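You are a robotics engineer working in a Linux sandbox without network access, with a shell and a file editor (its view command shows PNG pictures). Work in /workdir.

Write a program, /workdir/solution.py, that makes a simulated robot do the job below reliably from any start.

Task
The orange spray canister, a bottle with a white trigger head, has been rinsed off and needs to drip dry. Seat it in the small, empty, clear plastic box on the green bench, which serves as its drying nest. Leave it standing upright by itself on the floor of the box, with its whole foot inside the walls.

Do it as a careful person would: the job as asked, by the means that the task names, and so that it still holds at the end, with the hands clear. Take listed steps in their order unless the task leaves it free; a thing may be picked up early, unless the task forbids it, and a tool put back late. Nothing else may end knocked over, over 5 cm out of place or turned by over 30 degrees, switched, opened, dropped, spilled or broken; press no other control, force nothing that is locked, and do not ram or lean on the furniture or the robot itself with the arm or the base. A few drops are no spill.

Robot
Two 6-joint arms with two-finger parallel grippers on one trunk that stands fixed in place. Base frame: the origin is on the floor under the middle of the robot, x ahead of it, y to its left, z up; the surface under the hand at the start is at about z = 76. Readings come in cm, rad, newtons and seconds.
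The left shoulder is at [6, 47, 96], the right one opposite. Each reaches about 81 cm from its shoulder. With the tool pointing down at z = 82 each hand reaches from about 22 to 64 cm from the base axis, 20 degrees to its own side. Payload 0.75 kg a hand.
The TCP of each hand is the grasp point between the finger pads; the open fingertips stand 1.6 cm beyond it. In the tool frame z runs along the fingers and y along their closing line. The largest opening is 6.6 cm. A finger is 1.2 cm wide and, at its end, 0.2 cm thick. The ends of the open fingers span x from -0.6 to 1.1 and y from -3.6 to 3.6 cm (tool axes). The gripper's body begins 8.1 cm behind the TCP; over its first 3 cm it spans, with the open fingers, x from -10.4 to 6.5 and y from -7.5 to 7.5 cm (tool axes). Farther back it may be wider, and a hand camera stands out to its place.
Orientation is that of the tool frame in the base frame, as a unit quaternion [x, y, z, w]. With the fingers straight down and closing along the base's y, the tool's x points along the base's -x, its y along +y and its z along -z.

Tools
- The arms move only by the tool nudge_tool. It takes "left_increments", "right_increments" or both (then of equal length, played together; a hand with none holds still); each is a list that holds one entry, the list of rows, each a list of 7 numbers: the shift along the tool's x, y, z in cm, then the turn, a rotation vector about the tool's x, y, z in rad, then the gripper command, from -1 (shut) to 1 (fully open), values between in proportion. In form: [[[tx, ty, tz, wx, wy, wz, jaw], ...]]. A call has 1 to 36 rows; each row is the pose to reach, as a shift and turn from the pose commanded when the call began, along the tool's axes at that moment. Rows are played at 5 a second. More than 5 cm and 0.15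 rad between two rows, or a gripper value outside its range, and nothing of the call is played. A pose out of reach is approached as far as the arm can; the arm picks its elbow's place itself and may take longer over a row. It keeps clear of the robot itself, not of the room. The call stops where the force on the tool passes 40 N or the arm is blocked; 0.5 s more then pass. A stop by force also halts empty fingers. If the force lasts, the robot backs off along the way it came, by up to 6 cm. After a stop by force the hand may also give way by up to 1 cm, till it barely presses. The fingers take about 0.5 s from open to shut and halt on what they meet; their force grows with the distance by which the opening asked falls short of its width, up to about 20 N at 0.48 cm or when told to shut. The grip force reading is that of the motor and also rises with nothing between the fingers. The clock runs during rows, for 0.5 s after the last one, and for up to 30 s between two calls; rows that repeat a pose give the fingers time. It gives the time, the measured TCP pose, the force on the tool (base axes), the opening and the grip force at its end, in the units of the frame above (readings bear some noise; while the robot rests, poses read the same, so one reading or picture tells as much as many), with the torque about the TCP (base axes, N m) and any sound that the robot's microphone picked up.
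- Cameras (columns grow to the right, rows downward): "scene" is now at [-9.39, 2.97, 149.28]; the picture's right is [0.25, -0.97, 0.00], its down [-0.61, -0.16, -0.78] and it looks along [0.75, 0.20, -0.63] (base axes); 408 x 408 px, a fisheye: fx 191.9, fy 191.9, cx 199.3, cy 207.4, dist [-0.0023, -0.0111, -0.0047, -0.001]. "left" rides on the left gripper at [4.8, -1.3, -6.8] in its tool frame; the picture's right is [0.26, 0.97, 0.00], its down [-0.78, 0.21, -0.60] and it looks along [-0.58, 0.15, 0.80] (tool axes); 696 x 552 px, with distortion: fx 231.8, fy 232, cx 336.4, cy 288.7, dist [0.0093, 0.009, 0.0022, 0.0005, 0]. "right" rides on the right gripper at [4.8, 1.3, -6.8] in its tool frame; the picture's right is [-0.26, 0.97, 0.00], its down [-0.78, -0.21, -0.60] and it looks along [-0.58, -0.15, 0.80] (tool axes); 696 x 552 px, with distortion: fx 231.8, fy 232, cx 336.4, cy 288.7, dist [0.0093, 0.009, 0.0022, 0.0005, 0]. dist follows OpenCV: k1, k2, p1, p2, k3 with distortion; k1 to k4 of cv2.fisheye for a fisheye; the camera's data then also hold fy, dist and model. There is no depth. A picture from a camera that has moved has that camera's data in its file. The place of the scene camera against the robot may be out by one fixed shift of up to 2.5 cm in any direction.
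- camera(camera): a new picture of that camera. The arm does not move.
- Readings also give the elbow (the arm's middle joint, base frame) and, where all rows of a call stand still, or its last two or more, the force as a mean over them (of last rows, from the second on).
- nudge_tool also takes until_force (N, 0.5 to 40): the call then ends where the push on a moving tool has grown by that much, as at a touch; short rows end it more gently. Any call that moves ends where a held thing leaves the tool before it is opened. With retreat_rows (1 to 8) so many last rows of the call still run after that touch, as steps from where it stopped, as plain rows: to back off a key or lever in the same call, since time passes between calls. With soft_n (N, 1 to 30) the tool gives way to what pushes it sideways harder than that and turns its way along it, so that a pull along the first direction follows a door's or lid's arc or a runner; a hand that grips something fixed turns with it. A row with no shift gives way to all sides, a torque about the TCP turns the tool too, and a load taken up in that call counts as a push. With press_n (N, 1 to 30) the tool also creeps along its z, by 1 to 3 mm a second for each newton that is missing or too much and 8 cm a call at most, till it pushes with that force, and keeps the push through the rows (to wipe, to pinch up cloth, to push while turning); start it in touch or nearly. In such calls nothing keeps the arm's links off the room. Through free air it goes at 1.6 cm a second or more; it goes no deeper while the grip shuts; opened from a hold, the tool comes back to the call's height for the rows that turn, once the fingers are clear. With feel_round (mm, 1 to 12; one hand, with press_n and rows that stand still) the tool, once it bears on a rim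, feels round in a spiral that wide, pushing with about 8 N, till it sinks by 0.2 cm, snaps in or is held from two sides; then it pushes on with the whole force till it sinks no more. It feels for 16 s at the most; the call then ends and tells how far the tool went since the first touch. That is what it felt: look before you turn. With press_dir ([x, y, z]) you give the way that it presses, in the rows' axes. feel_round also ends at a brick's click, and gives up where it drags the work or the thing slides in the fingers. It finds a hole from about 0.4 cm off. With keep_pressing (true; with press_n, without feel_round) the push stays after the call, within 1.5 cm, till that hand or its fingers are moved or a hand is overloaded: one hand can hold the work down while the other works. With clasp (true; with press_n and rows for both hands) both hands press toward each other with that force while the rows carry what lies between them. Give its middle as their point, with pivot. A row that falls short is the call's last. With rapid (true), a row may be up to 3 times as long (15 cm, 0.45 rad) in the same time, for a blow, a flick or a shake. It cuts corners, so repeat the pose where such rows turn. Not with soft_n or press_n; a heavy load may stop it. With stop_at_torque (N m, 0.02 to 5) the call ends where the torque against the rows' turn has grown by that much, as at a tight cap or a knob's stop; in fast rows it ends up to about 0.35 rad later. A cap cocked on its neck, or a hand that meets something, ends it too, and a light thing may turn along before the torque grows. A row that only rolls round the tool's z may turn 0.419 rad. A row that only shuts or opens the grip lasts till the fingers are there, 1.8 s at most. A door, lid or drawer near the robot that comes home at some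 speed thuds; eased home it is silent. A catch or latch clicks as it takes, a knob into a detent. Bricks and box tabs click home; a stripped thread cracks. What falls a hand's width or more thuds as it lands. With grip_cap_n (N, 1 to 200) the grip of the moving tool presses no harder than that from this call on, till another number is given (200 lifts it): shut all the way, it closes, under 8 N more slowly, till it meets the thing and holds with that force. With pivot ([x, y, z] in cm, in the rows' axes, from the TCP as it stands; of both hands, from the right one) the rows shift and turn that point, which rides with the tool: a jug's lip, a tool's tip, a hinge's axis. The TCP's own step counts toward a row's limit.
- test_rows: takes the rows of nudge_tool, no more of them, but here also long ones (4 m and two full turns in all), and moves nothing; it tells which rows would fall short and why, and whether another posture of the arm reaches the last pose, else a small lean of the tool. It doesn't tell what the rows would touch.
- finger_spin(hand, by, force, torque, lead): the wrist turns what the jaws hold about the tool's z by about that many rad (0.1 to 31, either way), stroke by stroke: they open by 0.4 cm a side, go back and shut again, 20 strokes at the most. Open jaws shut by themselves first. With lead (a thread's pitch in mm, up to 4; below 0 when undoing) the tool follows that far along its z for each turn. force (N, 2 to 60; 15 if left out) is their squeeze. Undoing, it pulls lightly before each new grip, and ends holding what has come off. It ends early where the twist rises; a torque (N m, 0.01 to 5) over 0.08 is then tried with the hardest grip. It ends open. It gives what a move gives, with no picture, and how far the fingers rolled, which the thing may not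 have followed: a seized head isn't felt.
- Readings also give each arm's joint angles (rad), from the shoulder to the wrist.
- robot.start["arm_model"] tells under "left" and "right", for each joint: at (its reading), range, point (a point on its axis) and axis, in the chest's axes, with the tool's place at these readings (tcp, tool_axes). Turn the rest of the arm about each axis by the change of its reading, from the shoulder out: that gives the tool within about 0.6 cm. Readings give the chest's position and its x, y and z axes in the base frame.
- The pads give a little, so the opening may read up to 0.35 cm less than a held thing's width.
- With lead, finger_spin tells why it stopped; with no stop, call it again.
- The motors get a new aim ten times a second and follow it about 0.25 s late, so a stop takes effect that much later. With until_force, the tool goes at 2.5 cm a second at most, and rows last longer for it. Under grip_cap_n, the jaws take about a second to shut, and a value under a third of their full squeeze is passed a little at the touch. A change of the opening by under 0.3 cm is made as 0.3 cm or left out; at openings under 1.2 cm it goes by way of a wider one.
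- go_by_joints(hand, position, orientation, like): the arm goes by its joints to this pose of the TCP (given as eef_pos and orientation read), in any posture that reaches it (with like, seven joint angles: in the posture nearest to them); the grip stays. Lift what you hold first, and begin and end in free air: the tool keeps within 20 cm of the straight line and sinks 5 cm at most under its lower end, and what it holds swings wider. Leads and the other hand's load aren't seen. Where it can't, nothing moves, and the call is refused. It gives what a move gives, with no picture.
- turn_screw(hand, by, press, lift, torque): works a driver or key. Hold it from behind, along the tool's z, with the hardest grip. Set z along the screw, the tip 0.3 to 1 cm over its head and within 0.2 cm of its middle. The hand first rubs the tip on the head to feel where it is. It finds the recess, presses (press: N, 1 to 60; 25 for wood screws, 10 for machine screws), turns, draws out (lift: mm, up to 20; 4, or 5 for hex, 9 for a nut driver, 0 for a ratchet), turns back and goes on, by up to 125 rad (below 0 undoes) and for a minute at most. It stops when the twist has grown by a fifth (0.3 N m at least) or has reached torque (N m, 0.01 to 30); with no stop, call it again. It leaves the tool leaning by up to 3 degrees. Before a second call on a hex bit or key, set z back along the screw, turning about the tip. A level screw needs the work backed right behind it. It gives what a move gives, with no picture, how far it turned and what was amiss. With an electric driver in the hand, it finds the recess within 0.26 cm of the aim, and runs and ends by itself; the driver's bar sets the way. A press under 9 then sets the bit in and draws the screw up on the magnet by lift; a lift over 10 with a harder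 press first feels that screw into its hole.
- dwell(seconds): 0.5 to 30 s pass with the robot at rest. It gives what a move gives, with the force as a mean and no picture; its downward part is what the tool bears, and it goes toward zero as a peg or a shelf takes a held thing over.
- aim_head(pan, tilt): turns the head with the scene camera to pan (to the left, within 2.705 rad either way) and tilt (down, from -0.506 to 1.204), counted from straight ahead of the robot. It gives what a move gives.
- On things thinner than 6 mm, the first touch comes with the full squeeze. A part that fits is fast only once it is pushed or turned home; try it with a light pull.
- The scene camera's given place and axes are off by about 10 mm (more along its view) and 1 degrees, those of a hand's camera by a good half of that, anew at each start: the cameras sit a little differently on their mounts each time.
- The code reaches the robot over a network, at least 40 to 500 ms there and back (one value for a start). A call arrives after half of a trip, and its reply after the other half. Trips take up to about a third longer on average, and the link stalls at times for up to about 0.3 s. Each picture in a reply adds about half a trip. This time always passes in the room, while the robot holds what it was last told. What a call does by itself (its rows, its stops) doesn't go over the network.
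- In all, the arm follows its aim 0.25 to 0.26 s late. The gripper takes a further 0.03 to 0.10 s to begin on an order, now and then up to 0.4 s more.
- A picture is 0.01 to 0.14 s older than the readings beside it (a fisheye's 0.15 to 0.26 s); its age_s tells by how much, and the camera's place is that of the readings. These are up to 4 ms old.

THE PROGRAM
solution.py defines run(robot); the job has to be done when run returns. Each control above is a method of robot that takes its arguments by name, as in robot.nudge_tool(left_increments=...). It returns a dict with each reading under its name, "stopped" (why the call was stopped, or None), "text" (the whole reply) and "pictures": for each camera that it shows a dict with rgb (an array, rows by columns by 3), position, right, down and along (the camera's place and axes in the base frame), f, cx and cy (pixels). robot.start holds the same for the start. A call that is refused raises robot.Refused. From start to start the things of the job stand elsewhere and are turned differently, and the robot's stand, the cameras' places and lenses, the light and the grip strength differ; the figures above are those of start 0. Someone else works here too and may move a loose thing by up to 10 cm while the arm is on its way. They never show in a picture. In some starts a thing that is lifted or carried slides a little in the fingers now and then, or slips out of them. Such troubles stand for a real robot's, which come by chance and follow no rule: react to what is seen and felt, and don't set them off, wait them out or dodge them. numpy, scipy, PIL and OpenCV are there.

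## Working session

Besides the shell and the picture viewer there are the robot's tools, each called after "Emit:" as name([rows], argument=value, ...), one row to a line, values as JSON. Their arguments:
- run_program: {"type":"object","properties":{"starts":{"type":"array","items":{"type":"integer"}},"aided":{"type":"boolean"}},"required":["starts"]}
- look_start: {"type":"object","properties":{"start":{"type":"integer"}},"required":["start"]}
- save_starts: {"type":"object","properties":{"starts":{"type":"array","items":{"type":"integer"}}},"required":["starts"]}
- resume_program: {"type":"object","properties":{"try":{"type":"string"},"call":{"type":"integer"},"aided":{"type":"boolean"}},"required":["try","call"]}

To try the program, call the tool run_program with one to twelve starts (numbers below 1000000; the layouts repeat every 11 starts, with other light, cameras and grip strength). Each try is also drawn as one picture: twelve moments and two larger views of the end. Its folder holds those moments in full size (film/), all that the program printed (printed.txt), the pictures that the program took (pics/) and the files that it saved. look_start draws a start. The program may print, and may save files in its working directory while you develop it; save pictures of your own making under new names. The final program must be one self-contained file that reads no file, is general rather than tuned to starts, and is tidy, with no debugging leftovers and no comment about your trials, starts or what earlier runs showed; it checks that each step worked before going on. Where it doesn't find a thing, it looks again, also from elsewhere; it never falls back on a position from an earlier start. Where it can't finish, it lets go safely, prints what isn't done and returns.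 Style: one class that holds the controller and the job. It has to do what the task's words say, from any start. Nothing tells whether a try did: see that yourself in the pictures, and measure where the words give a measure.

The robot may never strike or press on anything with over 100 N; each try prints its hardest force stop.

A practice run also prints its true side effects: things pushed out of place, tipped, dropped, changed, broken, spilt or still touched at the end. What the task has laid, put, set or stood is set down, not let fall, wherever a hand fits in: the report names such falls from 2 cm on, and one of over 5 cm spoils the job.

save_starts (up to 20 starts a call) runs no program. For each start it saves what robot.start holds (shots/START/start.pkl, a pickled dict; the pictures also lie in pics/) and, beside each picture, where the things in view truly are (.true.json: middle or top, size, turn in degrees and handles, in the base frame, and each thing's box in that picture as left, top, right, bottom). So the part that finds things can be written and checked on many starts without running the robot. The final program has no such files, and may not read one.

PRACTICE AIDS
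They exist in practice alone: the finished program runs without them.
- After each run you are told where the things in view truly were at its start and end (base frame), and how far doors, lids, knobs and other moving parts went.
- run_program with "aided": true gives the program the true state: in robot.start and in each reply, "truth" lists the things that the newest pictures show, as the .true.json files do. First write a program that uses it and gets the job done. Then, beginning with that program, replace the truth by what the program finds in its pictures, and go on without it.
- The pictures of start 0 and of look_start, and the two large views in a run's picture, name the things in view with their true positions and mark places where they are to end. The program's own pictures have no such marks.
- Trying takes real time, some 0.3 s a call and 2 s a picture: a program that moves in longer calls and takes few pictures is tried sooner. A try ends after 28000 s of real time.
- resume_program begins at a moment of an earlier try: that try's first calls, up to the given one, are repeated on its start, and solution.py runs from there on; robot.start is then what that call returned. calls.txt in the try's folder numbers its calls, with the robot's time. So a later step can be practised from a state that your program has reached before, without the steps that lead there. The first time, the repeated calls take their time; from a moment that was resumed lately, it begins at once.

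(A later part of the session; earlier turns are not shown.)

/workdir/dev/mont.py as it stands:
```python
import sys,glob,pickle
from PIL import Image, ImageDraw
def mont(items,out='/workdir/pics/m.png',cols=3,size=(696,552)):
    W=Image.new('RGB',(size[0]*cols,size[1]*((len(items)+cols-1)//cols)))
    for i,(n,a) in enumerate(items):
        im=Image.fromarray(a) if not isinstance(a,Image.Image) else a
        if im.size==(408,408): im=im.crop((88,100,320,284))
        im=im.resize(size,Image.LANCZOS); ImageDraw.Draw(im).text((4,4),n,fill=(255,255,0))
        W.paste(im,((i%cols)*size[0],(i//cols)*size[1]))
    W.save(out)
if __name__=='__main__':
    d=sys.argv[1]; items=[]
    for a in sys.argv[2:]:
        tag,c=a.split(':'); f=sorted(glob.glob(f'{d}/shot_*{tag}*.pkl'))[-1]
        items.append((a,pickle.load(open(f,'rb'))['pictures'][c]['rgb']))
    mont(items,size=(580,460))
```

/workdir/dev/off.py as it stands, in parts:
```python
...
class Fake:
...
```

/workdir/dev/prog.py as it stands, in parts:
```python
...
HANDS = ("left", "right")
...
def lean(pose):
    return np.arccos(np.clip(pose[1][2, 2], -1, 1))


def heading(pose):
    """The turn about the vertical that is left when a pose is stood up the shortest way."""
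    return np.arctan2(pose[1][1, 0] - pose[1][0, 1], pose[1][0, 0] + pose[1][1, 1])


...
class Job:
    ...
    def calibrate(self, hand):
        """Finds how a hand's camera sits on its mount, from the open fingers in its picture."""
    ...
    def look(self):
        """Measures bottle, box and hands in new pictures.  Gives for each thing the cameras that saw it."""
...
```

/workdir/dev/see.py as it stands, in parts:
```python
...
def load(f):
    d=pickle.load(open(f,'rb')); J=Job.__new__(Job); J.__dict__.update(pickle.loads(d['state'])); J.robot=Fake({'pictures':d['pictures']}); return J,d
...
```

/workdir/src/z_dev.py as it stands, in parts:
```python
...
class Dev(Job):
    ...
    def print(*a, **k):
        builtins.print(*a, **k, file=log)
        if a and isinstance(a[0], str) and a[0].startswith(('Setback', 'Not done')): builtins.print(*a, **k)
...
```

Emit:
run_program(starts=[200,201,202,203,204,205,206,207,208,209,210])

```text
start 200: the program ran to its end; ended at 103 s after 69 calls; force stops 0; side effects: none; picture: runs/024_start200/film.png
truly, at the start (base frame, cm): glue remover spray middle [26.0, 20.9, 87.2], turned -142.0 degrees; sample box top [33.0, 0.0, 76.4], turned -90.0 degrees; clear lidded box middle [33.0, 0.0, 79.0], turned -90.0 degrees; plastic cover middle [49.9, 29.4, 77.6], turned -94.0 degrees; hand roller middle [51.0, -8.8, 77.2], turned -90.0 degrees; plastic cover middle [51.3, 29.2, 77.6], turned -94.0 degrees; plastic cover middle [52.8, 29.1, 77.6], turned -94.0 degrees; plastic cover middle [54.3, 29.3, 77.6], turned -94.0 degrees; roller wheel middle [51.0, -15.0, 77.5], turned to 0.4 degrees (shut 0.0, open 360.0); grooved jig number 5 middle [56.5, 45.0, 76.8], turned -87.0 degrees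; plastic cover middle [55.8, 29.1, 77.6], turned -94.0 degrees; plastic cover middle [57.2, 28.8, 77.6], turned -94.0 degrees; grooved jig number 7 middle [56.5, 29.0, 76.8], turned -94.0 degrees; chipped cover middle [58.8, 29.4, 77.6], turned -94.0 degrees; plastic cover middle [49.8, 13.0, 77.6], turned -90.0 degrees; second running amber tape middle [69.3, 55.0, 96.3], its own corners [[47.5, 56.5, 76.0], [47.5, 53.5, 76.0], [73.0, 53.5, 104.8], [73.0, 56.5, 104.8]], 54% lying open
truly, at the end (base frame, cm): glue remover spray middle [32.9, 0.9, 87.6], turned -92.0 degrees; sample box top [33.0, 0.0, 76.4], turned -90.0 degrees; glue remover spray trigger middle [33.0, 4.0, 94.4], turned to -0.0 degrees (shut 0.0, open 20.0); roller wheel middle [51.0, -15.0, 77.5], turned to 0.4 degrees (shut 0.0, open 360.0); clear lidded box middle [33.0, 0.0, 79.0], turned -90.0 degrees; hand roller middle [51.0, -8.8, 77.2], turned -90.0 degrees; press ram middle [62.0, -33.0, 87.5], slid to 0.0 (shut 0.0, open 2.8); clear key middle [61.0, -7.2, 78.6], slid to -0.0 (shut 0.0, open 0.2); plus-one key middle [61.0, -3.3, 78.6], slid to -0.0 (shut 0.0, open 0.2); press lever middle [60.9, -37.0, 107.8], turned to -0.0 degrees (shut 0.0, open 80.0); strip counter middle [63.0, -5.0, 77.3], turned -90.0 degrees; plastic cover middle [49.8, 13.0, 77.6], turned -90.0 degrees; plastic cover middle [51.3, 13.1, 77.6], turned -90.0 degrees; plastic cover middle [52.8, 13.0, 77.6], turned -90.0 degrees; plastic cover middle [54.3, 13.0, 77.6], turned -90.0 degrees; plastic cover middle [55.8, 12.8, 77.6], turned -90.0 degrees
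truly, parts that move: roller wheel turns from 0 (shut) to 360 (open) degrees: 0.4 at the start, 0.4 to 0.4 on the way, 0.4 at the end; clear key slides from 0 (shut) to 2 (open) mm: -0 at the start, -0 to -0 on the way, -0 at the end; plus-one key slides from 0 (shut) to 2 (open) mm: -0 at the start, -0 to -0 on the way, -0 at the end; press ram slides from 0 (shut) to 28 (open) mm: 0 at the start, 0 to 0 on the way, 0 at the end; glue remover spray trigger turns from 0 (shut) to 20 (open) degrees: -0 at the start, -0 to -0 on the way, -0 at the end; press lever turns from 0 (shut) to 80 (open) degrees: -0 at the start, -0 to -0 on the way, -0 at the end
Setback: the bottle isn't where it was
The bottle stands upright in the box.

start 201: the program ran to its end; ended at 184 s after 107 calls; force stops 0; side effects: none; picture: runs/024_start201/film.png
truly, at the start (base frame, cm): glue remover spray middle [34.9, 16.9, 87.2], turned -116.0 degrees; sample box top [43.0, -15.0, 76.4], turned -90.0 degrees; glue remover spray trigger middle [36.2, 19.6, 94.0], turned to -0.0 degrees (shut 0.0, open 20.0); clear lidded box middle [43.0, -15.0, 79.0], turned -90.0 degrees; plastic cover middle [59.8, -2.0, 77.6], turned -90.0 degrees; plastic cover middle [59.9, 14.4, 77.6], turned -94.0 degrees; plastic cover middle [61.3, -1.9, 77.6], turned -90.0 degrees; plastic cover middle [61.3, 14.2, 77.6], turned -94.0 degrees; hand roller middle [61.0, -23.8, 77.2], turned -90.0 degrees; plastic cover middle [62.8, -2.0, 77.6], turned -90.0 degrees; plastic cover middle [62.8, 14.1, 77.6], turned -94.0 degrees; plastic cover middle [64.3, -2.0, 77.6], turned -90.0 degrees; plastic cover middle [64.3, 14.3, 77.6], turned -94.0 degrees; plastic cover middle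 [65.8, -2.2, 77.6], turned -90.0 degrees; roller wheel middle [61.0, -30.0, 77.5], turned to 0.4 degrees (shut 0.0, open 360.0); plastic cover middle [65.8, 14.1, 77.6], turned -94.0 degrees
truly, at the end (base frame, cm): glue remover spray middle [43.1, -13.9, 87.6], turned -87.0 degrees; glue remover spray trigger middle [42.9, -10.8, 94.4], turned to -0.0 degrees (shut 0.0, open 20.0); plastic cover middle [59.8, -2.0, 77.6], turned -90.0 degrees; plastic cover middle [61.3, -1.9, 77.6], turned -90.0 degrees; plastic cover middle [59.9, 14.4, 77.6], turned -94.0 degrees; plastic cover middle [62.8, -2.0, 77.6], turned -90.0 degrees; plastic cover middle [61.3, 14.2, 77.6], turned -94.0 degrees; clear lidded box middle [43.0, -15.0, 79.0], turned -90.0 degrees; plastic cover middle [64.3, -2.0, 77.6], turned -90.0 degrees; plastic cover middle [62.8, 14.1, 77.6], turned -94.0 degrees; plastic cover middle [65.8, -2.2, 77.6], turned -90.0 degrees; plastic cover middle [64.3, 14.3, 77.6], turned -94.0 degrees; grooved jig number 6 middle [66.5, -2.0, 76.8], turned -90.0 degrees; plastic cover middle [67.2, -2.1, 77.6], turned -90.0 degrees; plastic cover middle [65.8, 14.1, 77.6], turned -94.0 degrees; grooved jig number 7 middle [66.5, 14.0, 76.8], turned -94.0 degrees
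truly, parts that move: glue remover spray trigger turns from 0 (shut) to 20 (open) degrees: -0 at the start, -0 to -0 on the way, -0 at the end; roller wheel turns from 0 (shut) to 360 (open) degrees: 0.4 at the start, 0.4 to 0.4 on the way, 0.4 at the end; plus-one key slides from 0 (shut) to 2 (open) mm: -0 at the start, -0 to -0 on the way, -0 at the end; clear key slides from 0 (shut) to 2 (open) mm: -0 at the start, -0 to -0 on the way, -0 at the end
The bottle stands upright in the box.

start 202: the program ran to its end; ended at 77 s after 64 calls; force stops 0; side effects: none; picture: runs/024_start202/film.png
truly, at the start (base frame, cm): glue remover spray middle [39.2, 25.1, 87.2], turned 140.0 degrees; sample box top [33.0, 0.0, 76.4], turned -90.0 degrees; clear lidded box middle [33.0, 0.0, 79.0], turned -90.0 degrees; plastic cover middle [49.9, 29.4, 77.6], turned -94.0 degrees; hand roller middle [51.0, -8.8, 77.2], turned -90.0 degrees; plastic cover middle [51.3, 29.2, 77.6], turned -94.0 degrees; plastic cover middle [52.8, 29.1, 77.6], turned -94.0 degrees; roller wheel middle [51.0, -15.0, 77.5], turned to 0.4 degrees (shut 0.0, open 360.0); plastic cover middle [54.3, 29.3, 77.6], turned -94.0 degrees; plastic cover middle [55.8, 29.1, 77.6], turned -94.0 degrees; plastic cover middle [57.2, 28.8, 77.6], turned -94.0 degrees; plastic cover middle [49.8, 13.0, 77.6], turned -90.0 degrees; grooved jig number 7 middle [56.5, 29.0, 76.8], turned -94.0 degrees; chipped cover middle [58.8, 29.4, 77.6], turned -94.0 degrees; plus-one key middle [61.0, -3.3, 78.6], slid to -0.0 (shut 0.0, open 0.2); clear key middle [61.0, -7.2, 78.6], slid to -0.0 (shut 0.0, open 0.2)
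truly, at the end (base frame, cm): glue remover spray middle [33.0, -1.5, 87.6], turned 92.0 degrees; sample box top [33.0, 0.0, 76.4], turned -90.0 degrees; glue remover spray trigger middle [33.0, -4.6, 94.4], turned to -0.0 degrees (shut 0.0, open 20.0); roller wheel middle [51.0, -15.0, 77.5], turned to 0.4 degrees (shut 0.0, open 360.0); hand roller middle [51.0, -8.8, 77.2], turned -90.0 degrees; clear lidded box middle [33.0, 0.0, 79.0], turned -90.0 degrees; press ram middle [62.0, -33.0, 87.5], slid to 0.0 (shut 0.0, open 2.8); clear key middle [61.0, -7.2, 78.6], slid to -0.0 (shut 0.0, open 0.2); plus-one key middle [61.0, -3.3, 78.6], slid to -0.0 (shut 0.0, open 0.2); plastic cover middle [49.8, 13.0, 77.6], turned -90.0 degrees; plastic cover middle [51.3, 13.1, 77.6], turned -90.0 degrees; strip counter middle [63.0, -5.0, 77.3], turned -90.0 degrees; press lever middle [60.9, -37.0, 107.8], turned to -0.0 degrees (shut 0.0, open 80.0); plastic cover middle [52.8, 13.0, 77.6], turned -90.0 degrees; plastic cover middle [54.3, 13.0, 77.6], turned -90.0 degrees; plastic cover middle [55.8, 12.8, 77.6], turned -90.0 degrees
truly, parts that move: roller wheel turns from 0 (shut) to 360 (open) degrees: 0.4 at the start, 0.4 to 0.4 on the way, 0.4 at the end; plus-one key slides from 0 (shut) to 2 (open) mm: -0 at the start, -0 to -0 on the way, -0 at the end; clear key slides from 0 (shut) to 2 (open) mm: -0 at the start, -0 to -0 on the way, -0 at the end; press ram slides from 0 (shut) to 28 (open) mm: 0 at the start, 0 to 0 on the way, 0 at the end; second tape reel turns from 0 (shut) to 360 (open) degrees: 0 at the start, 0 to 0 on the way, 0 at the end; glue remover spray trigger turns from 0 (shut) to 20 (open) degrees: -0 at the start, -0 to -0 on the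 way, -0 at the end; press lever turns from 0 (shut) to 80 (open) degrees: -0 at the start, -0 to -0 on the way, -0 at the end
The bottle stands upright in the box.

start 203: the program ran to its end; ended at 80 s after 71 calls; force stops 0; side effects: none; picture: runs/024_start203/film.png
truly, at the start (base frame, cm): glue remover spray middle [26.8, 17.1, 87.2], turned 95.0 degrees; sample box top [33.0, 0.0, 76.4], turned -90.0 degrees; clear lidded box middle [33.0, 0.0, 79.0], turned -90.0 degrees; plastic cover middle [49.9, 29.4, 77.6], turned -94.0 degrees; plastic cover middle [51.3, 29.2, 77.6], turned -94.0 degrees; plastic cover middle [52.8, 29.1, 77.6], turned -94.0 degrees; plastic cover middle [54.3, 29.3, 77.6], turned -94.0 degrees; plastic cover middle [55.8, 29.1, 77.6], turned -94.0 degrees; hand roller middle [51.0, -8.7, 77.2], turned -90.0 degrees; plastic cover middle [57.2, 28.8, 77.6], turned -94.0 degrees; grooved jig number 7 middle [56.5, 29.0, 76.8], turned -94.0 degrees; roller wheel middle [51.0, -15.0, 77.5], turned to 0.4 degrees (shut 0.0, open 360.0); grooved jig number 5 middle [56.5, 45.0, 76.8], turned -87.0 degrees; chipped cover middle [58.8, 29.5, 77.6], turned -94.0 degrees; plastic cover middle [49.8, 13.0, 77.6], turned -90.0 degrees; plastic cover middle [51.3, 13.1, 77.6], turned -90.0 degrees
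truly, at the end (base frame, cm): glue remover spray middle [33.3, -1.4, 87.6], turned 90.0 degrees; sample box top [33.0, 0.0, 76.4], turned -90.0 degrees; glue remover spray trigger middle [33.3, -4.5, 94.4], turned to -0.0 degrees (shut 0.0, open 20.0); roller wheel middle [51.0, -15.0, 77.5], turned to 0.4 degrees (shut 0.0, open 360.0); hand roller middle [51.0, -8.7, 77.2], turned -90.0 degrees; clear lidded box middle [33.0, 0.0, 79.0], turned -90.0 degrees; press ram middle [62.0, -33.0, 87.5], slid to 0.0 (shut 0.0, open 2.8); clear key middle [61.0, -7.2, 78.6], slid to -0.0 (shut 0.0, open 0.2); plus-one key middle [61.0, -3.3, 78.6], slid to -0.0 (shut 0.0, open 0.2); press lever middle [60.9, -37.0, 107.8], turned to -0.0 degrees (shut 0.0, open 80.0); strip counter middle [63.0, -5.0, 77.3], turned -90.0 degrees; plastic cover middle [49.8, 13.0, 77.6], turned -90.0 degrees; plastic cover middle [51.3, 13.1, 77.6], turned -90.0 degrees; plastic cover middle [52.8, 13.1, 77.6], turned -90.0 degrees; plastic cover middle [54.3, 13.1, 77.6], turned -90.0 degrees; plastic cover middle [55.8, 12.8, 77.6], turned -90.0 degrees
truly, parts that move: roller wheel turns from 0 (shut) to 360 (open) degrees: 0.4 at the start, 0.4 to 0.4 on the way, 0.4 at the end; clear key slides from 0 (shut) to 2 (open) mm: -0 at the start, -0 to -0 on the way, -0 at the end; plus-one key slides from 0 (shut) to 2 (open) mm: -0 at the start, -0 to -0 on the way, -0 at the end; press ram slides from 0 (shut) to 28 (open) mm: 0 at the start, 0 to 0 on the way, 0 at the end; press lever turns from 0 (shut) to 80 (open) degrees: -0 at the start, -0 to -0 on the way, -0 at the end; glue remover spray trigger turns from 0 (shut) to 20 (open) degrees: -0 at the start, -0 to -0 on the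 way, -0 at the end
The bottle stands upright in the box.

start 204: the program ran to its end; ended at 149 s after 70 calls; force stops 0; side effects: none; picture: runs/024_start204/film.png
truly, at the start (base frame, cm): glue remover spray middle [32.2, 23.1, 87.2], turned -90.0 degrees; sample box top [33.0, -5.0, 76.4], turned -90.0 degrees; clear lidded box middle [33.0, -5.0, 79.0], turned -90.0 degrees; plastic cover middle [49.9, 24.4, 77.6], turned -94.0 degrees; plastic cover middle [51.3, 24.2, 77.6], turned -94.0 degrees; plastic cover middle [52.8, 24.1, 77.6], turned -94.0 degrees; plastic cover middle [54.3, 24.3, 77.6], turned -94.0 degrees; plastic cover middle [55.8, 24.1, 77.6], turned -94.0 degrees; hand roller middle [51.0, -13.7, 77.2], turned -90.0 degrees; plastic cover middle [57.2, 23.8, 77.6], turned -94.0 degrees; grooved jig number 7 middle [56.5, 24.0, 76.8], turned -94.0 degrees; grooved jig number 5 middle [56.5, 40.0, 76.8], turned -87.0 degrees; chipped cover middle [58.8, 24.5, 77.6], turned -94.0 degrees; plastic cover middle [49.8, 8.0, 77.6], turned -90.0 degrees; roller wheel middle [51.0, -20.0, 77.5], turned to 0.4 degrees (shut 0.0, open 360.0); plastic cover middle [51.3, 8.1, 77.6], turned -90.0 degrees
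truly, at the end (base frame, cm): glue remover spray middle [33.1, -4.1, 87.6], turned -90.0 degrees; sample box top [33.0, -5.0, 76.4], turned -90.0 degrees; glue remover spray trigger middle [33.1, -1.1, 94.4], turned to -0.0 degrees (shut 0.0, open 20.0); roller wheel middle [51.0, -20.0, 77.5], turned to 0.4 degrees (shut 0.0, open 360.0); clear lidded box middle [33.0, -5.0, 79.0], turned -90.0 degrees; hand roller middle [51.0, -13.7, 77.2], turned -90.0 degrees; press ram middle [62.0, -38.0, 87.5], slid to 0.0 (shut 0.0, open 2.8); clear key middle [61.0, -12.2, 78.6], slid to -0.0 (shut 0.0, open 0.2); press lever middle [60.9, -42.0, 107.8], turned to -0.0 degrees (shut 0.0, open 80.0); plus-one key middle [61.0, -8.3, 78.6], slid to -0.0 (shut 0.0, open 0.2); strip counter middle [63.0, -10.0, 77.3], turned -90.0 degrees; plastic cover middle [49.8, 8.0, 77.6], turned -90.0 degrees; plastic cover middle [51.3, 8.1, 77.6], turned -90.0 degrees; plastic cover middle [52.8, 8.1, 77.6], turned -90.0 degrees; plastic cover middle [54.3, 8.1, 77.6], turned -90.0 degrees; plastic cover middle [55.8, 7.8, 77.6], turned -90.0 degrees
truly, parts that move: roller wheel turns from 0 (shut) to 360 (open) degrees: 0.4 at the start, 0.4 to 0.4 on the way, 0.4 at the end; clear key slides from 0 (shut) to 2 (open) mm: -0 at the start, -0 to -0 on the way, -0 at the end; plus-one key slides from 0 (shut) to 2 (open) mm: -0 at the start, -0 to -0 on the way, -0 at the end; press ram slides from 0 (shut) to 28 (open) mm: 0 at the start, 0 to 0 on the way, 0 at the end; press lever turns from 0 (shut) to 80 (open) degrees: -0 at the start, -0 to -0 on the way, -0 at the end; glue remover spray trigger turns from 0 (shut) to 20 (open) degrees: -0 at the start, -0 to -0 on the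 way, -0 at the end
The bottle stands upright in the box.

start 205: the program ran to its end; ended at 107 s after 65 calls; force stops 0; side effects: none; picture: runs/024_start205/film.png
truly, at the start (base frame, cm): glue remover spray middle [28.4, 16.1, 87.2], turned -23.0 degrees; sample box top [33.0, -5.0, 76.4], turned -90.0 degrees; clear lidded box middle [33.0, -5.0, 79.0], turned -90.0 degrees; hand roller middle [51.0, -13.7, 77.2], turned -90.0 degrees; plastic cover middle [49.9, 24.4, 77.6], turned -94.0 degrees; plastic cover middle [51.3, 24.2, 77.6], turned -94.0 degrees; plastic cover middle [52.8, 24.1, 77.6], turned -94.0 degrees; plastic cover middle [49.8, 8.0, 77.6], turned -90.0 degrees; roller wheel middle [51.0, -20.0, 77.5], turned to 0.4 degrees (shut 0.0, open 360.0); plastic cover middle [54.3, 24.3, 77.6], turned -94.0 degrees; plastic cover middle [51.3, 8.1, 77.6], turned -90.0 degrees; plastic cover middle [55.8, 24.1, 77.6], turned -94.0 degrees; plastic cover middle [52.8, 8.1, 77.6], turned -90.0 degrees; plastic cover middle [57.2, 23.8, 77.6], turned -94.0 degrees; grooved jig number 7 middle [56.5, 24.0, 76.8], turned -94.0 degrees; plastic cover middle [54.3, 8.1, 77.6], turned -90.0 degrees
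truly, at the end (base frame, cm): glue remover spray middle [33.1, -3.8, 87.6], turned -90.0 degrees; sample box top [33.0, -5.0, 76.4], turned -90.0 degrees; glue remover spray trigger middle [33.1, -0.8, 94.4], turned to -0.0 degrees (shut 0.0, open 20.0); roller wheel middle [51.0, -20.0, 77.5], turned to 0.4 degrees (shut 0.0, open 360.0); clear lidded box middle [33.0, -5.0, 79.0], turned -90.0 degrees; hand roller middle [51.0, -13.7, 77.2], turned -90.0 degrees; press ram middle [62.0, -38.0, 87.5], slid to 0.0 (shut 0.0, open 2.8); clear key middle [61.0, -12.2, 78.6], slid to -0.0 (shut 0.0, open 0.2); plus-one key middle [61.0, -8.3, 78.6], slid to -0.0 (shut 0.0, open 0.2); press lever middle [60.9, -42.0, 107.8], turned to -0.0 degrees (shut 0.0, open 80.0); strip counter middle [63.0, -10.0, 77.3], turned -90.0 degrees; plastic cover middle [49.8, 8.0, 77.6], turned -90.0 degrees; plastic cover middle [51.3, 8.1, 77.6], turned -90.0 degrees; plastic cover middle [52.8, 8.1, 77.6], turned -90.0 degrees; plastic cover middle [54.3, 8.1, 77.6], turned -90.0 degrees; plastic cover middle [55.8, 7.8, 77.6], turned -90.0 degrees
truly, parts that move: roller wheel turns from 0 (shut) to 360 (open) degrees: 0.4 at the start, 0.4 to 0.4 on the way, 0.4 at the end; clear key slides from 0 (shut) to 2 (open) mm: -0 at the start, -0 to -0 on the way, -0 at the end; plus-one key slides from 0 (shut) to 2 (open) mm: -0 at the start, -0 to -0 on the way, -0 at the end; press ram slides from 0 (shut) to 28 (open) mm: 0 at the start, 0 to 0 on the way, 0 at the end; press lever turns from 0 (shut) to 80 (open) degrees: -0 at the start, -0 to -0 on the way, -0 at the end; glue remover spray trigger turns from 0 (shut) to 20 (open) degrees: -0 at the start, -0 to -0 on the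 way, -0 at the end
The bottle stands upright in the box.

start 206: the program ran to its end; ended at 243 s after 111 calls; force stops 0; side effects: none; picture: runs/024_start206/film.png
truly, at the start (base frame, cm): glue remover spray middle [29.5, 31.9, 87.2], turned 48.0 degrees; sample box top [33.0, 0.0, 76.4], turned -90.0 degrees; glue remover spray trigger middle [27.5, 29.6, 94.0], turned to -0.0 degrees (shut 0.0, open 20.0); clear lidded box middle [33.0, 0.0, 79.0], turned -90.0 degrees; hand roller middle [51.0, -8.8, 77.2], turned -90.0 degrees; roller wheel middle [51.0, -15.0, 77.5], turned to 0.4 degrees (shut 0.0, open 360.0); plastic cover middle [49.9, 29.4, 77.6], turned -94.0 degrees; plastic cover middle [51.3, 29.2, 77.6], turned -94.0 degrees; plastic cover middle [52.8, 29.1, 77.6], turned -94.0 degrees; plastic cover middle [54.3, 29.3, 77.6], turned -94.0 degrees; grooved jig number 5 middle [56.5, 45.0, 76.8], turned -87.0 degrees; plastic cover middle [57.2, 12.9, 77.6], turned -90.0 degrees; grooved jig number 6 middle [56.5, 13.0, 76.8], turned -90.0 degrees; plus-one key middle [61.0, -3.3, 78.6], slid to -0.0 (shut 0.0, open 0.2); plastic cover middle [55.8, 29.1, 77.6], turned -94.0 degrees; clear key middle [61.0, -7.2, 78.6], slid to -0.0 (shut 0.0, open 0.2)
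truly, at the end (base frame, cm): glue remover spray middle [32.8, 0.6, 87.6], turned -91.0 degrees; glue remover spray trigger middle [32.8, 3.6, 94.4], turned to -0.0 degrees (shut 0.0, open 20.0); roller wheel middle [51.0, -15.0, 77.5], turned to 0.4 degrees (shut 0.0, open 360.0); hand roller middle [51.0, -8.8, 77.2], turned -90.0 degrees; clear lidded box middle [33.0, 0.0, 79.0], turned -90.0 degrees; press ram middle [62.0, -33.0, 87.5], slid to 0.0 (shut 0.0, open 2.8); clear key middle [61.0, -7.2, 78.6], slid to -0.0 (shut 0.0, open 0.2); plus-one key middle [61.0, -3.3, 78.6], slid to -0.0 (shut 0.0, open 0.2); press lever middle [60.9, -37.0, 107.8], turned to -0.0 degrees (shut 0.0, open 80.0); strip counter middle [63.0, -5.0, 77.3], turned -90.0 degrees; plastic cover middle [49.8, 13.0, 77.6], turned -90.0 degrees; plastic cover middle [51.3, 13.1, 77.6], turned -90.0 degrees; plastic cover middle [52.8, 13.0, 77.6], turned -90.0 degrees; plastic cover middle [54.3, 13.0, 77.6], turned -90.0 degrees; plastic cover middle [55.8, 12.8, 77.6], turned -90.0 degrees; plastic cover middle [57.2, 12.9, 77.6], turned -90.0 degrees
truly, parts that move: glue remover spray trigger turns from 0 (shut) to 20 (open) degrees: -0 at the start, -0 to -0 on the way, -0 at the end; roller wheel turns from 0 (shut) to 360 (open) degrees: 0.4 at the start, 0.4 to 0.4 on the way, 0.4 at the end; plus-one key slides from 0 (shut) to 2 (open) mm: -0 at the start, -0 to -0 on the way, -0 at the end; clear key slides from 0 (shut) to 2 (open) mm: -0 at the start, -0 to -0 on the way, -0 at the end; press ram slides from 0 (shut) to 28 (open) mm: 0 at the start, 0 to 0 on the way, 0 at the end; press lever turns from 0 (shut) to 80 (open) degrees: -0 at the start, -0 to -0 on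 the way, -0 at the end
The bottle stands upright in the box.

start 207: the program ran to its end; ended at 174 s after 106 calls; force stops 0; side effects: none; picture: runs/024_start207/film.png
truly, at the start (base frame, cm): glue remover spray middle [34.0, 18.7, 87.2], turned 6.0 degrees; sample box top [33.0, -5.0, 76.4], turned -90.0 degrees; glue remover spray trigger middle [30.9, 18.4, 94.0], turned to -0.0 degrees (shut 0.0, open 20.0); clear lidded box middle [33.0, -5.0, 79.0], turned -90.0 degrees; plastic cover middle [49.9, 24.4, 77.6], turned -94.0 degrees; plastic cover middle [51.3, 24.2, 77.6], turned -94.0 degrees; plastic cover middle [52.8, 24.1, 77.6], turned -94.0 degrees; plastic cover middle [54.3, 24.3, 77.6], turned -94.0 degrees; plastic cover middle [55.8, 24.1, 77.6], turned -94.0 degrees; second running amber tape middle [69.3, 50.0, 96.3], its own corners [[47.5, 51.5, 76.0], [47.5, 48.5, 76.0], [73.0, 48.5, 104.8], [73.0, 51.5, 104.8]], 54% lying open; grooved jig number 5 middle [56.5, 40.0, 76.8], turned -87.0 degrees; plastic cover middle [57.2, 23.8, 77.6], turned -94.0 degrees; grooved jig number 7 middle [56.5, 24.0, 76.8], turned -94.0 degrees; chipped cover middle [58.8, 24.4, 77.6], turned -94.0 degrees; left-hand length of amber tape middle [71.8, 14.0, 116.1], its own corners [[71.7, 15.5, 106.6], [71.8, 12.5, 106.6], [71.8, 12.5, 125.6], [71.8, 15.5, 125.6]], 2% lying open; hand roller middle [51.0, -13.8, 77.2], turned -90.0 degrees
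truly, at the end (base frame, cm): glue remover spray middle [33.1, -4.2, 87.6], turned -93.0 degrees; sample box top [33.0, -5.0, 76.4], turned -90.0 degrees; glue remover spray trigger middle [33.2, -1.1, 94.4], turned to -0.0 degrees (shut 0.0, open 20.0); roller wheel middle [51.0, -20.0, 77.5], turned to 0.4 degrees (shut 0.0, open 360.0); hand roller middle [51.0, -13.8, 77.2], turned -90.0 degrees; clear lidded box middle [33.0, -5.0, 79.0], turned -90.0 degrees; press ram middle [62.0, -38.0, 87.5], slid to 0.0 (shut 0.0, open 2.8); clear key middle [61.0, -12.2, 78.6], slid to -0.0 (shut 0.0, open 0.2); press lever middle [60.9, -42.0, 107.8], turned to -0.0 degrees (shut 0.0, open 80.0); plus-one key middle [61.0, -8.3, 78.6], slid to -0.0 (shut 0.0, open 0.2); plastic cover middle [49.8, 8.0, 77.6], turned -90.0 degrees; plastic cover middle [51.3, 8.1, 77.6], turned -90.0 degrees; strip counter middle [63.0, -10.0, 77.3], turned -90.0 degrees; plastic cover middle [52.8, 8.0, 77.6], turned -90.0 degrees; plastic cover middle [54.3, 8.0, 77.6], turned -90.0 degrees; plastic cover middle [55.8, 7.8, 77.6], turned -90.0 degrees
truly, parts that move: glue remover spray trigger turns from 0 (shut) to 20 (open) degrees: -0 at the start, -0 to -0 on the way, -0 at the end; roller wheel turns from 0 (shut) to 360 (open) degrees: 0.4 at the start, 0.4 to 0.4 on the way, 0.4 at the end; plus-one key slides from 0 (shut) to 2 (open) mm: -0 at the start, -0 to -0 on the way, -0 at the end; clear key slides from 0 (shut) to 2 (open) mm: -0 at the start, -0 to -0 on the way, -0 at the end; press ram slides from 0 (shut) to 28 (open) mm: 0 at the start, 0 to 0 on the way, 0 at the end; press lever turns from 0 (shut) to 80 (open) degrees: -0 at the start, -0 to -0 on the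 way, -0 at the end
The bottle stands upright in the box.

start 208: the program ran to its end; ended at 73 s after 57 calls; force stops 0; side effects: none; picture: runs/024_start208/film.png
truly, at the start (base frame, cm): glue remover spray middle [36.6, 28.0, 87.2], turned 145.0 degrees; sample box top [33.0, 0.0, 76.4], turned -90.0 degrees; clear lidded box middle [33.0, 0.0, 79.0], turned -90.0 degrees; plastic cover middle [49.9, 29.4, 77.6], turned -94.0 degrees; hand roller middle [51.0, -8.8, 77.2], turned -90.0 degrees; plastic cover middle [51.3, 29.2, 77.6], turned -94.0 degrees; plastic cover middle [52.8, 29.1, 77.6], turned -94.0 degrees; plastic cover middle [49.8, 13.0, 77.6], turned -90.0 degrees; plastic cover middle [54.3, 29.3, 77.6], turned -94.0 degrees; roller wheel middle [51.0, -15.0, 77.5], turned to 0.4 degrees (shut 0.0, open 360.0); plastic cover middle [51.3, 13.1, 77.6], turned -90.0 degrees; plastic cover middle [55.8, 29.1, 77.6], turned -94.0 degrees; plastic cover middle [52.8, 13.0, 77.6], turned -90.0 degrees; plastic cover middle [57.2, 28.8, 77.6], turned -94.0 degrees; grooved jig number 7 middle [56.5, 29.0, 76.8], turned -94.0 degrees; grooved jig number 5 middle [56.5, 45.0, 76.8], turned -87.0 degrees
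truly, at the end (base frame, cm): glue remover spray middle [32.9, -1.2, 87.6], turned 90.0 degrees; glue remover spray trigger middle [32.9, -4.2, 94.4], turned to -0.0 degrees (shut 0.0, open 20.0); roller wheel middle [51.0, -15.0, 77.5], turned to 0.4 degrees (shut 0.0, open 360.0); hand roller middle [51.0, -8.8, 77.2], turned -90.0 degrees; clear lidded box middle [33.0, 0.0, 79.0], turned -90.0 degrees; press ram middle [62.0, -33.0, 87.5], slid to 0.0 (shut 0.0, open 2.8); clear key middle [61.0, -7.2, 78.6], slid to -0.0 (shut 0.0, open 0.2); press lever middle [60.9, -37.0, 107.8], turned to -0.0 degrees (shut 0.0, open 80.0); plastic cover middle [49.8, 13.0, 77.6], turned -90.0 degrees; plus-one key middle [61.0, -3.3, 78.6], slid to -0.0 (shut 0.0, open 0.2); plastic cover middle [51.3, 13.1, 77.6], turned -90.0 degrees; plastic cover middle [52.8, 13.0, 77.6], turned -90.0 degrees; strip counter middle [63.0, -5.0, 77.3], turned -90.0 degrees; plastic cover middle [54.3, 13.0, 77.6], turned -90.0 degrees; right-hand length of amber tape middle [71.8, 10.0, 116.1], its own corners [[71.8, 11.5, 106.6], [71.8, 8.5, 106.6], [71.8, 8.5, 125.6], [71.8, 11.5, 125.6]], 3% lying open; plastic cover middle [55.8, 12.8, 77.6], turned -90.0 degrees
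truly, parts that move: roller wheel turns from 0 (shut) to 360 (open) degrees: 0.4 at the start, 0.4 to 0.4 on the way, 0.4 at the end; clear key slides from 0 (shut) to 2 (open) mm: -0 at the start, -0 to -0 on the way, -0 at the end; plus-one key slides from 0 (shut) to 2 (open) mm: -0 at the start, -0 to -0 on the way, -0 at the end; press ram slides from 0 (shut) to 28 (open) mm: 0 at the start, 0 to 0 on the way, 0 at the end; press lever turns from 0 (shut) to 80 (open) degrees: -0 at the start, -0 to -0 on the way, -0 at the end; glue remover spray trigger turns from 0 (shut) to 20 (open) degrees: -0 at the start, -0 to -0 on the way, -0 at the end
The bottle stands upright in the box.

start 209: the program ran to its end; ended at 72 s after 62 calls; force stops 0; side effects: none; picture: runs/024_start209/film.png
truly, at the start (base frame, cm): glue remover spray middle [32.4, 23.9, 87.2], turned 116.0 degrees; sample box top [33.0, -5.0, 76.4], turned -90.0 degrees; glue remover spray trigger middle [33.7, 21.2, 94.0], turned to -0.0 degrees (shut 0.0, open 20.0); clear lidded box middle [33.0, -5.0, 79.0], turned -90.0 degrees; plastic cover middle [49.9, 24.4, 77.6], turned -94.0 degrees; plastic cover middle [51.3, 24.2, 77.6], turned -94.0 degrees; plastic cover middle [52.8, 24.1, 77.6], turned -94.0 degrees; plastic cover middle [54.3, 24.3, 77.6], turned -94.0 degrees; plastic cover middle [55.8, 24.1, 77.6], turned -94.0 degrees; grooved jig number 5 middle [56.5, 40.0, 76.8], turned -87.0 degrees; plastic cover middle [57.2, 23.8, 77.6], turned -94.0 degrees; grooved jig number 7 middle [56.5, 24.0, 76.8], turned -94.0 degrees; chipped cover middle [58.8, 24.5, 77.6], turned -94.0 degrees; hand roller middle [51.0, -13.7, 77.2], turned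 -90.0 degrees; plastic cover middle [49.8, 8.0, 77.6], turned -90.0 degrees; plastic cover middle [51.3, 8.1, 77.6], turned -90.0 degrees
truly, at the end (base frame, cm): glue remover spray middle [33.2, -6.2, 87.6], turned 94.0 degrees; sample box top [33.0, -5.0, 76.4], turned -90.0 degrees; glue remover spray trigger middle [33.4, -9.2, 94.4], turned to -0.0 degrees (shut 0.0, open 20.0); roller wheel middle [51.0, -20.0, 77.5], turned to 0.4 degrees (shut 0.0, open 360.0); hand roller middle [51.0, -13.7, 77.2], turned -90.0 degrees; clear lidded box middle [33.0, -5.0, 79.0], turned -90.0 degrees; press ram middle [62.0, -38.0, 87.5], slid to 0.0 (shut 0.0, open 2.8); clear key middle [61.0, -12.2, 78.6], slid to -0.0 (shut 0.0, open 0.2); plus-one key middle [61.0, -8.3, 78.6], slid to -0.0 (shut 0.0, open 0.2); press lever middle [60.9, -42.0, 107.8], turned to -0.0 degrees (shut 0.0, open 80.0); plastic cover middle [49.8, 8.0, 77.6], turned -90.0 degrees; strip counter middle [63.0, -10.0, 77.3], turned -90.0 degrees; plastic cover middle [51.3, 8.1, 77.6], turned -90.0 degrees; plastic cover middle [52.8, 8.1, 77.6], turned -90.0 degrees; plastic cover middle [54.3, 8.1, 77.6], turned -90.0 degrees; plastic cover middle [55.8, 7.8, 77.6], turned -90.0 degrees
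truly, parts that move: glue remover spray trigger turns from 0 (shut) to 20 (open) degrees: -0 at the start, -0 to -0 on the way, -0 at the end; roller wheel turns from 0 (shut) to 360 (open) degrees: 0.4 at the start, 0.4 to 0.4 on the way, 0.4 at the end; clear key slides from 0 (shut) to 2 (open) mm: -0 at the start, -0 to -0 on the way, -0 at the end; plus-one key slides from 0 (shut) to 2 (open) mm: -0 at the start, -0 to -0 on the way, -0 at the end; press ram slides from 0 (shut) to 28 (open) mm: 0 at the start, 0 to 0 on the way, 0 at the end; press lever turns from 0 (shut) to 80 (open) degrees: -0 at the start, -0 to -0 on the way, -0 at the end
The bottle stands upright in the box.

start 210: the program ran to its end; ended at 120 s after 100 calls; force stops 0; side effects: none; picture: runs/024_start210/film.png
truly, at the start (base frame, cm): glue remover spray middle [40.4, 6.4, 87.2], turned 144.0 degrees; sample box top [38.0, -10.0, 76.4], turned -90.0 degrees; clear lidded box middle [38.0, -10.0, 79.0], turned -90.0 degrees; plastic cover middle [54.9, 19.4, 77.6], turned -94.0 degrees; plastic cover middle [56.3, 19.2, 77.6], turned -94.0 degrees; hand roller middle [56.0, -18.7, 77.2], turned -90.0 degrees; plastic cover middle [57.8, 19.1, 77.6], turned -94.0 degrees; plastic cover middle [54.8, 3.0, 77.6], turned -90.0 degrees; roller wheel middle [56.0, -25.0, 77.5], turned to 0.4 degrees (shut 0.0, open 360.0); plastic cover middle [56.3, 3.1, 77.6], turned -90.0 degrees; plastic cover middle [59.3, 19.3, 77.6], turned -94.0 degrees; plastic cover middle [57.8, 3.1, 77.6], turned -90.0 degrees; plastic cover middle [60.8, 19.1, 77.6], turned -94.0 degrees; plastic cover middle [59.3, 3.1, 77.6], turned -90.0 degrees; plastic cover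 middle [62.2, 18.8, 77.6], turned -94.0 degrees; grooved jig number 7 middle [61.5, 19.0, 76.8], turned -94.0 degrees
truly, at the end (base frame, cm): glue remover spray middle [38.5, -10.8, 87.6], turned 88.0 degrees; sample box top [38.0, -10.0, 76.4], turned -90.0 degrees; plastic cover middle [54.9, 19.4, 77.6], turned -94.0 degrees; plastic cover middle [56.3, 19.2, 77.6], turned -94.0 degrees; plastic cover middle [57.8, 19.1, 77.6], turned -94.0 degrees; plastic cover middle [59.3, 19.3, 77.6], turned -94.0 degrees; plastic cover middle [60.8, 19.1, 77.6], turned -94.0 degrees; plastic cover middle [62.2, 18.8, 77.6], turned -94.0 degrees; grooved jig number 7 middle [61.5, 19.0, 76.8], turned -94.0 degrees; plastic cover middle [54.8, 3.0, 77.6], turned -90.0 degrees; plastic cover middle [56.3, 3.1, 77.6], turned -90.0 degrees; clear lidded box middle [38.0, -10.0, 79.0], turned -90.0 degrees; chipped cover middle [63.8, 19.5, 77.6], turned -94.0 degrees; plastic cover middle [57.8, 3.1, 77.6], turned -90.0 degrees; plastic cover middle [59.3, 3.1, 77.6], turned -90.0 degrees; plastic cover middle [60.8, 2.8, 77.6], turned -90.0 degrees
truly, parts that move: roller wheel turns from 0 (shut) to 360 (open) degrees: 0.4 at the start, 0.4 to 0.4 on the way, 0.4 at the end; plus-one key slides from 0 (shut) to 2 (open) mm: -0 at the start, -0 to -0 on the way, -0 at the end; clear key slides from 0 (shut) to 2 (open) mm: -0 at the start, -0 to -0 on the way, -0 at the end; glue remover spray trigger turns from 0 (shut) to 20 (open) degrees: -0 at the start, -0 to -0 on the way, -0 at the end
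The bottle stands upright in the box.
```

View /workdir/runs/024_start200/film.png

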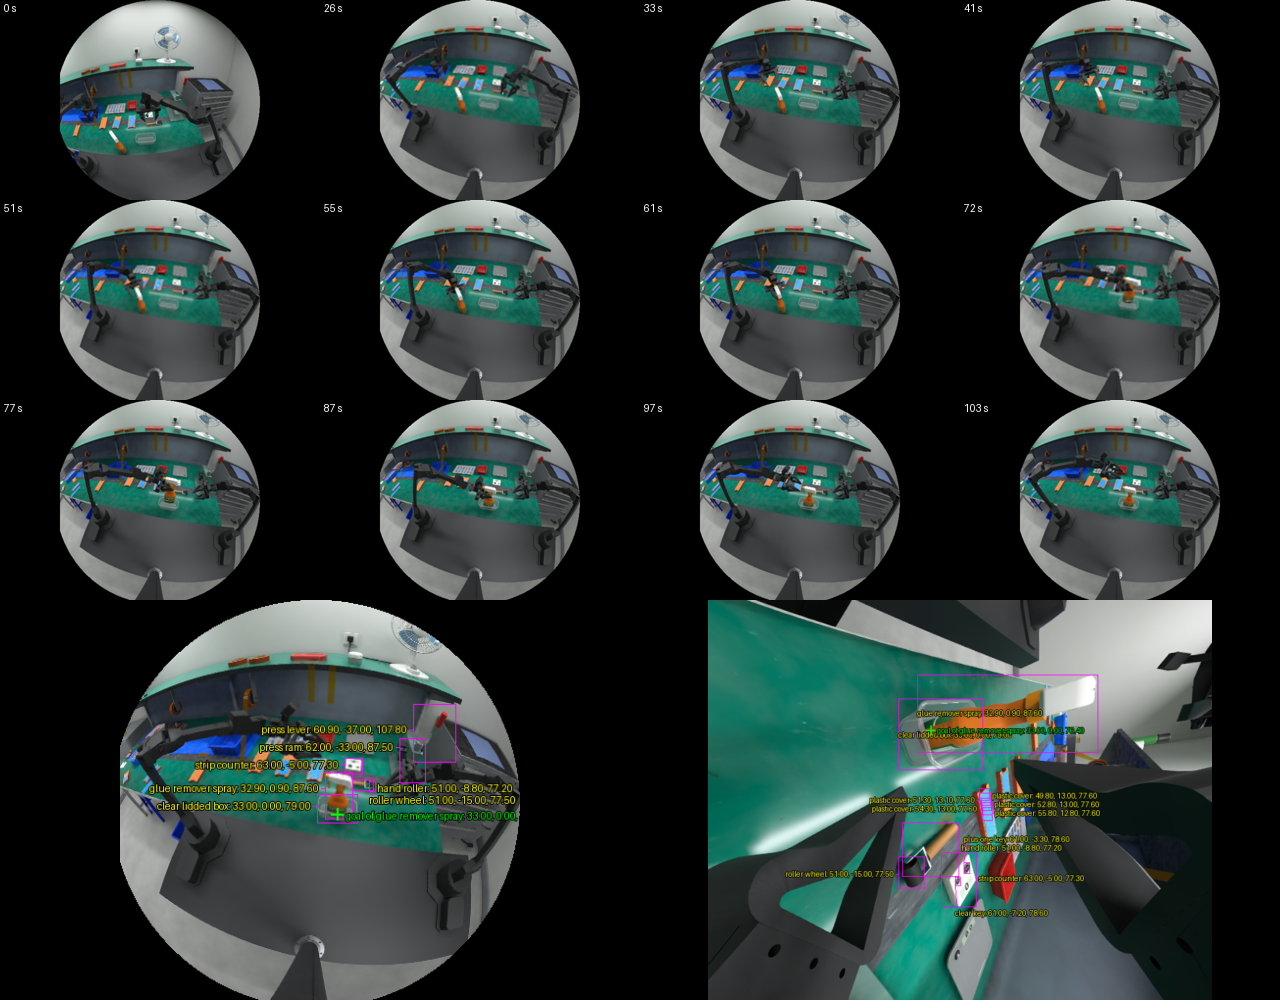

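```bash
cd /workdir; ls runs/024_start200 runs/024_start200/pics | head -80; cut -c1-170 runs/024_start200/calls.txt | head -75
```

```text
runs/024_start200:
calls.txt
film
film.png
pics
printed.txt
solution.py

runs/024_start200/pics:
000_left.json
000_left.png
000_right.json
000_right.png
000_scene.json
000_scene.png
002_left.json
002_left.png
003_right.json
003_right.png
004_left.json
004_left.png
005_right.json
005_right.png
006_scene.json
006_scene.png
014_left.json
014_left.png
015_right.json
015_right.png
016_scene.json
016_scene.png
017_left.json
017_left.png
018_right.json
018_right.png
019_scene.json
019_scene.png
022_left.json
022_left.png
023_right.json
023_right.png
024_scene.json
024_scene.png
026_left.json
026_left.png
027_right.json
027_right.png
028_scene.json
028_scene.png
031_left.json
031_left.png
032_right.json
032_right.png
034_scene.json
034_scene.png
036_left.json
036_left.png
037_right.json
037_right.png
038_scene.json
038_scene.png
042_left.json
042_left.png
043_right.json
043_right.png
044_scene.json
044_scene.png
046_left.json
046_left.png
047_right.json
047_right.png
048_scene.json
048_scene.png
052_left.json
052_left.png
053_right.json
053_right.png
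054_scene.json
054_scene.png
057_left.json
1 1.4 s aim_head
2 1.7 s camera
3 2.1 s camera
4 2.5 s camera
5 3.0 s camera
6 3.4 s camera
7 25.6 s go_by_joints
8 27.3 s go_by_joints
9 28.9 s go_by_joints
10 30.5 s go_by_joints
11 32.1 s go_by_joints
12 32.3 s camera
13 32.8 s camera
14 33.2 s camera
15 35.2 s camera
16 35.6 s camera
17 36.1 s camera
18 39.2 s go_by_joints
19 40.2 s go_by_joints
20 40.4 s camera
21 40.9 s camera
22 41.2 s camera
23 44.5 s nudge_tool
24 44.8 s camera
25 45.2 s camera
26 45.6 s camera
27 49.1 s nudge_tool
28 50.0 s nudge_tool
29 50.3 s camera
30 50.7 s camera
31 51.1 s camera
32 53.6 s nudge_tool
33 53.9 s camera
34 54.3 s camera
35 54.7 s camera
36 58.4 s nudge_tool
37 59.8 s nudge_tool
38 60.0 s camera
39 60.5 s camera
40 60.9 s camera
41 64.5 s nudge_tool
42 64.8 s camera
43 65.2 s camera
44 65.6 s camera
45 70.5 s nudge_tool
46 71.6 s nudge_tool
47 71.8 s camera
48 72.3 s camera
49 72.7 s camera
50 75.3 s nudge_tool
51 76.3 s nudge_tool
52 76.6 s camera
53 77.0 s camera
54 77.5 s camera
55 81.2 s nudge_tool
56 81.5 s camera
57 81.9 s camera
58 82.3 s camera
59 86.2 s nudge_tool
60 86.4 s camera
61 86.8 s camera
62 87.3 s camera
63 89.4 s nudge_tool
64 93.2 s nudge_tool
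65 96.4 s nudge_tool
66 96.7 s camera
67 97.1 s camera
68 97.5 s camera
69 102.8 s nudge_tool
```

```bash
cd /workdir/dev; cat off.py | head -60; ls ../runs/024_start200/pics | tr '\n' ' '; cat ../runs/024_start200/pics/004_left.json | head -50
```

```text
from prog import *
import pickle,glob,time,json
from mont import mont
np.set_printoptions(precision=2,suppress=True,linewidth=190)
def truth(T):
    b=T['glue remover spray']; x=T['clear lidded box']
    R=rot_z(np.radians(b['yaw']+180))
    return dict(bottle=(np.array(b['centre'])-R@[.65,0,11.25],R),box=(np.array([*x['centre'][:2],76.]),rot_z(np.radians(x['yaw']))))
class Fake:
    def __init__(s,start): s.start=start; s.pics=start['pictures']
    def camera(s,camera): return {'pictures':s.pics}
def job(s):
    d=pickle.load(open(f'/workdir/shots/{s}/start.pkl','rb')); J=Job(Fake(d))
    for h in HANDS: J.calibrate(h)
    return J
def draw(J,view,fits):
    im=view['picture']['rgb'].copy(); s=3; im=cv2.resize(im,None,fx=s,fy=s,interpolation=cv2.INTER_CUBIC); allp=[]
    for thing,seen in fits.items():
        pts,n,k=J.outline(view,SHAPES[thing],seen); px=J.project(view,pts@seen[1].T+seen[0]); allp.append(px[J.in_frame(view,px)])
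        for p in px: cv2.circle(im,tuple(np.clip((p+.5)*s,-99,9999).astype(int).tolist()),3 if view['grain']>1 else 1,(255,0,255),-1)
    allp=np.vstack(allp) if allp else []
    if len(allp):
        lo,hi=allp.min(0)*s,allp.max(0)*s; c=(lo+hi)/2; w=max((hi-lo)[0],(hi-lo)[1]*1.26)*.6+30
        M=np.array([[1,0,w-c[0]],[0,1,w/1.26-c[1]]]); im=cv2.warpAffine(im,M,(int(2*w),int(2*w/1.26)))
    return im
000_left.json 000_left.png 000_right.json 000_right.png 000_scene.json 000_scene.png 002_left.json 002_left.png 003_right.json 003_right.png 004_left.json 004_left.png 005_right.json 005_right.png 006_scene.json 006_scene.png 014_left.json 014_left.png 015_right.json 015_right.png 016_scene.json 016_scene.png 017_left.json 017_left.png 018_right.json 018_right.png 019_scene.json 019_scene.png 022_left.json 022_left.png 023_right.json 023_right.png 024_scene.json 024_scene.png 026_left.json 026_left.png 027_right.json 027_right.png 028_scene.json 028_scene.png 031_left.json 031_left.png 032_right.json 032_right.png 034_scene.json 034_scene.png 036_left.json 036_left.png 037_right.json 037_right.png 038_scene.json 038_scene.png 042_left.json 042_left.png 043_right.json 043_right.png 044_scene.json 044_scene.png 046_left.json 046_left.png 047_right.json 047_right.png 048_scene.json 048_scene.png 052_left.json 052_left.png 053_right.json 053_right.png 054_scene.json 054_scene.png 057_left.json 057_left.png 058_right.json 058_right.png 059_scene.json 059_scene.png 061_left.json 061_left.png 062_right.json 062_right.png 063_scene.json 063_scene.png 065_left.json 065_left.png 066_right.json 066_right.png 067_scene.json 067_scene.png 072_left.json 072_left.png 073_right.json 073_right.png 074_scene.json 074_scene.png {"position": [35.84, 39.11, 107.91], "right": [-0.2536, 0.9673,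 0.0031], "down": [0.7806, 0.2027, 0.5912], "along": [0.5713, 0.1523, -0.8065], "f": 231.8, "cx": 336.4, "cy": 288.7, "fy": 232.0, "dist": [0.0093, 0.009, 0.0022, 0.0005, 0], "model": "radial", "age_s": 0.05}
```

```bash
cd /workdir/dev; cat > rep.py <<'E'
from off import *
import sys,os
from PIL import Image
def pic(run,n):
    f=glob.glob(f'{run}/pics/{n:03d}_*.json')[0]; d=json.load(open(f)); d['rgb']=np.array(Image.open(f[:-4]+'png').convert('RGB')); return os.path.basename(f)[4:-5],d
def fmt(p): return f"{p[0]} h{np.degrees(heading(p)):.0f} l{np.degrees(lean(p)):.1f}"
def make(run,start):
    d=pickle.load(open(f'/workdir/shots/{start}/start.pkl','rb')); F=Fake(d); J=Job(F)
    F.pics=dict([pic(run,2),pic(run,3)])
    for h in HANDS: J.calibrate(h)
    return J,F
if __name__=='__main__':
    run=sys.argv[1]; J,F=make(run,int(sys.argv[2]))
    fuse=J.fuse
    def spy(*a):
        out=fuse(*a); J.last=out[1]; return out
    J.fuse=spy
    for n in sys.argv[3:]:
        n=int(n); F.pics=dict(pic(run,n+i) for i in range(3)); t=time.process_time(); s=J.look()
        print(n,f'{time.process_time()-t:.1f}s',{k:fmt(v) for k,v in J.where.items()},' '.join(f"{th[:3]}/{v['name'][0]}:{e['share']:.2f}({e['count']})" for v,th,e in J.last))
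E
ls ../shots | tr '\n' ' '
```

```text
0 1 10 11 12 13 14 15 16 17 18 19 2 3 4 5 6 7 8 9 
```

Emit:
save_starts(starts=[200,204,206])

```text
shots/200: start.pkl, pics/000_scene.true.json, pics/000_right.true.json, pics/000_left.true.json
shots/204: start.pkl, pics/000_scene.true.json, pics/000_right.true.json, pics/000_left.true.json
shots/206: start.pkl, pics/000_scene.true.json, pics/000_right.true.json, pics/000_left.true.json
```

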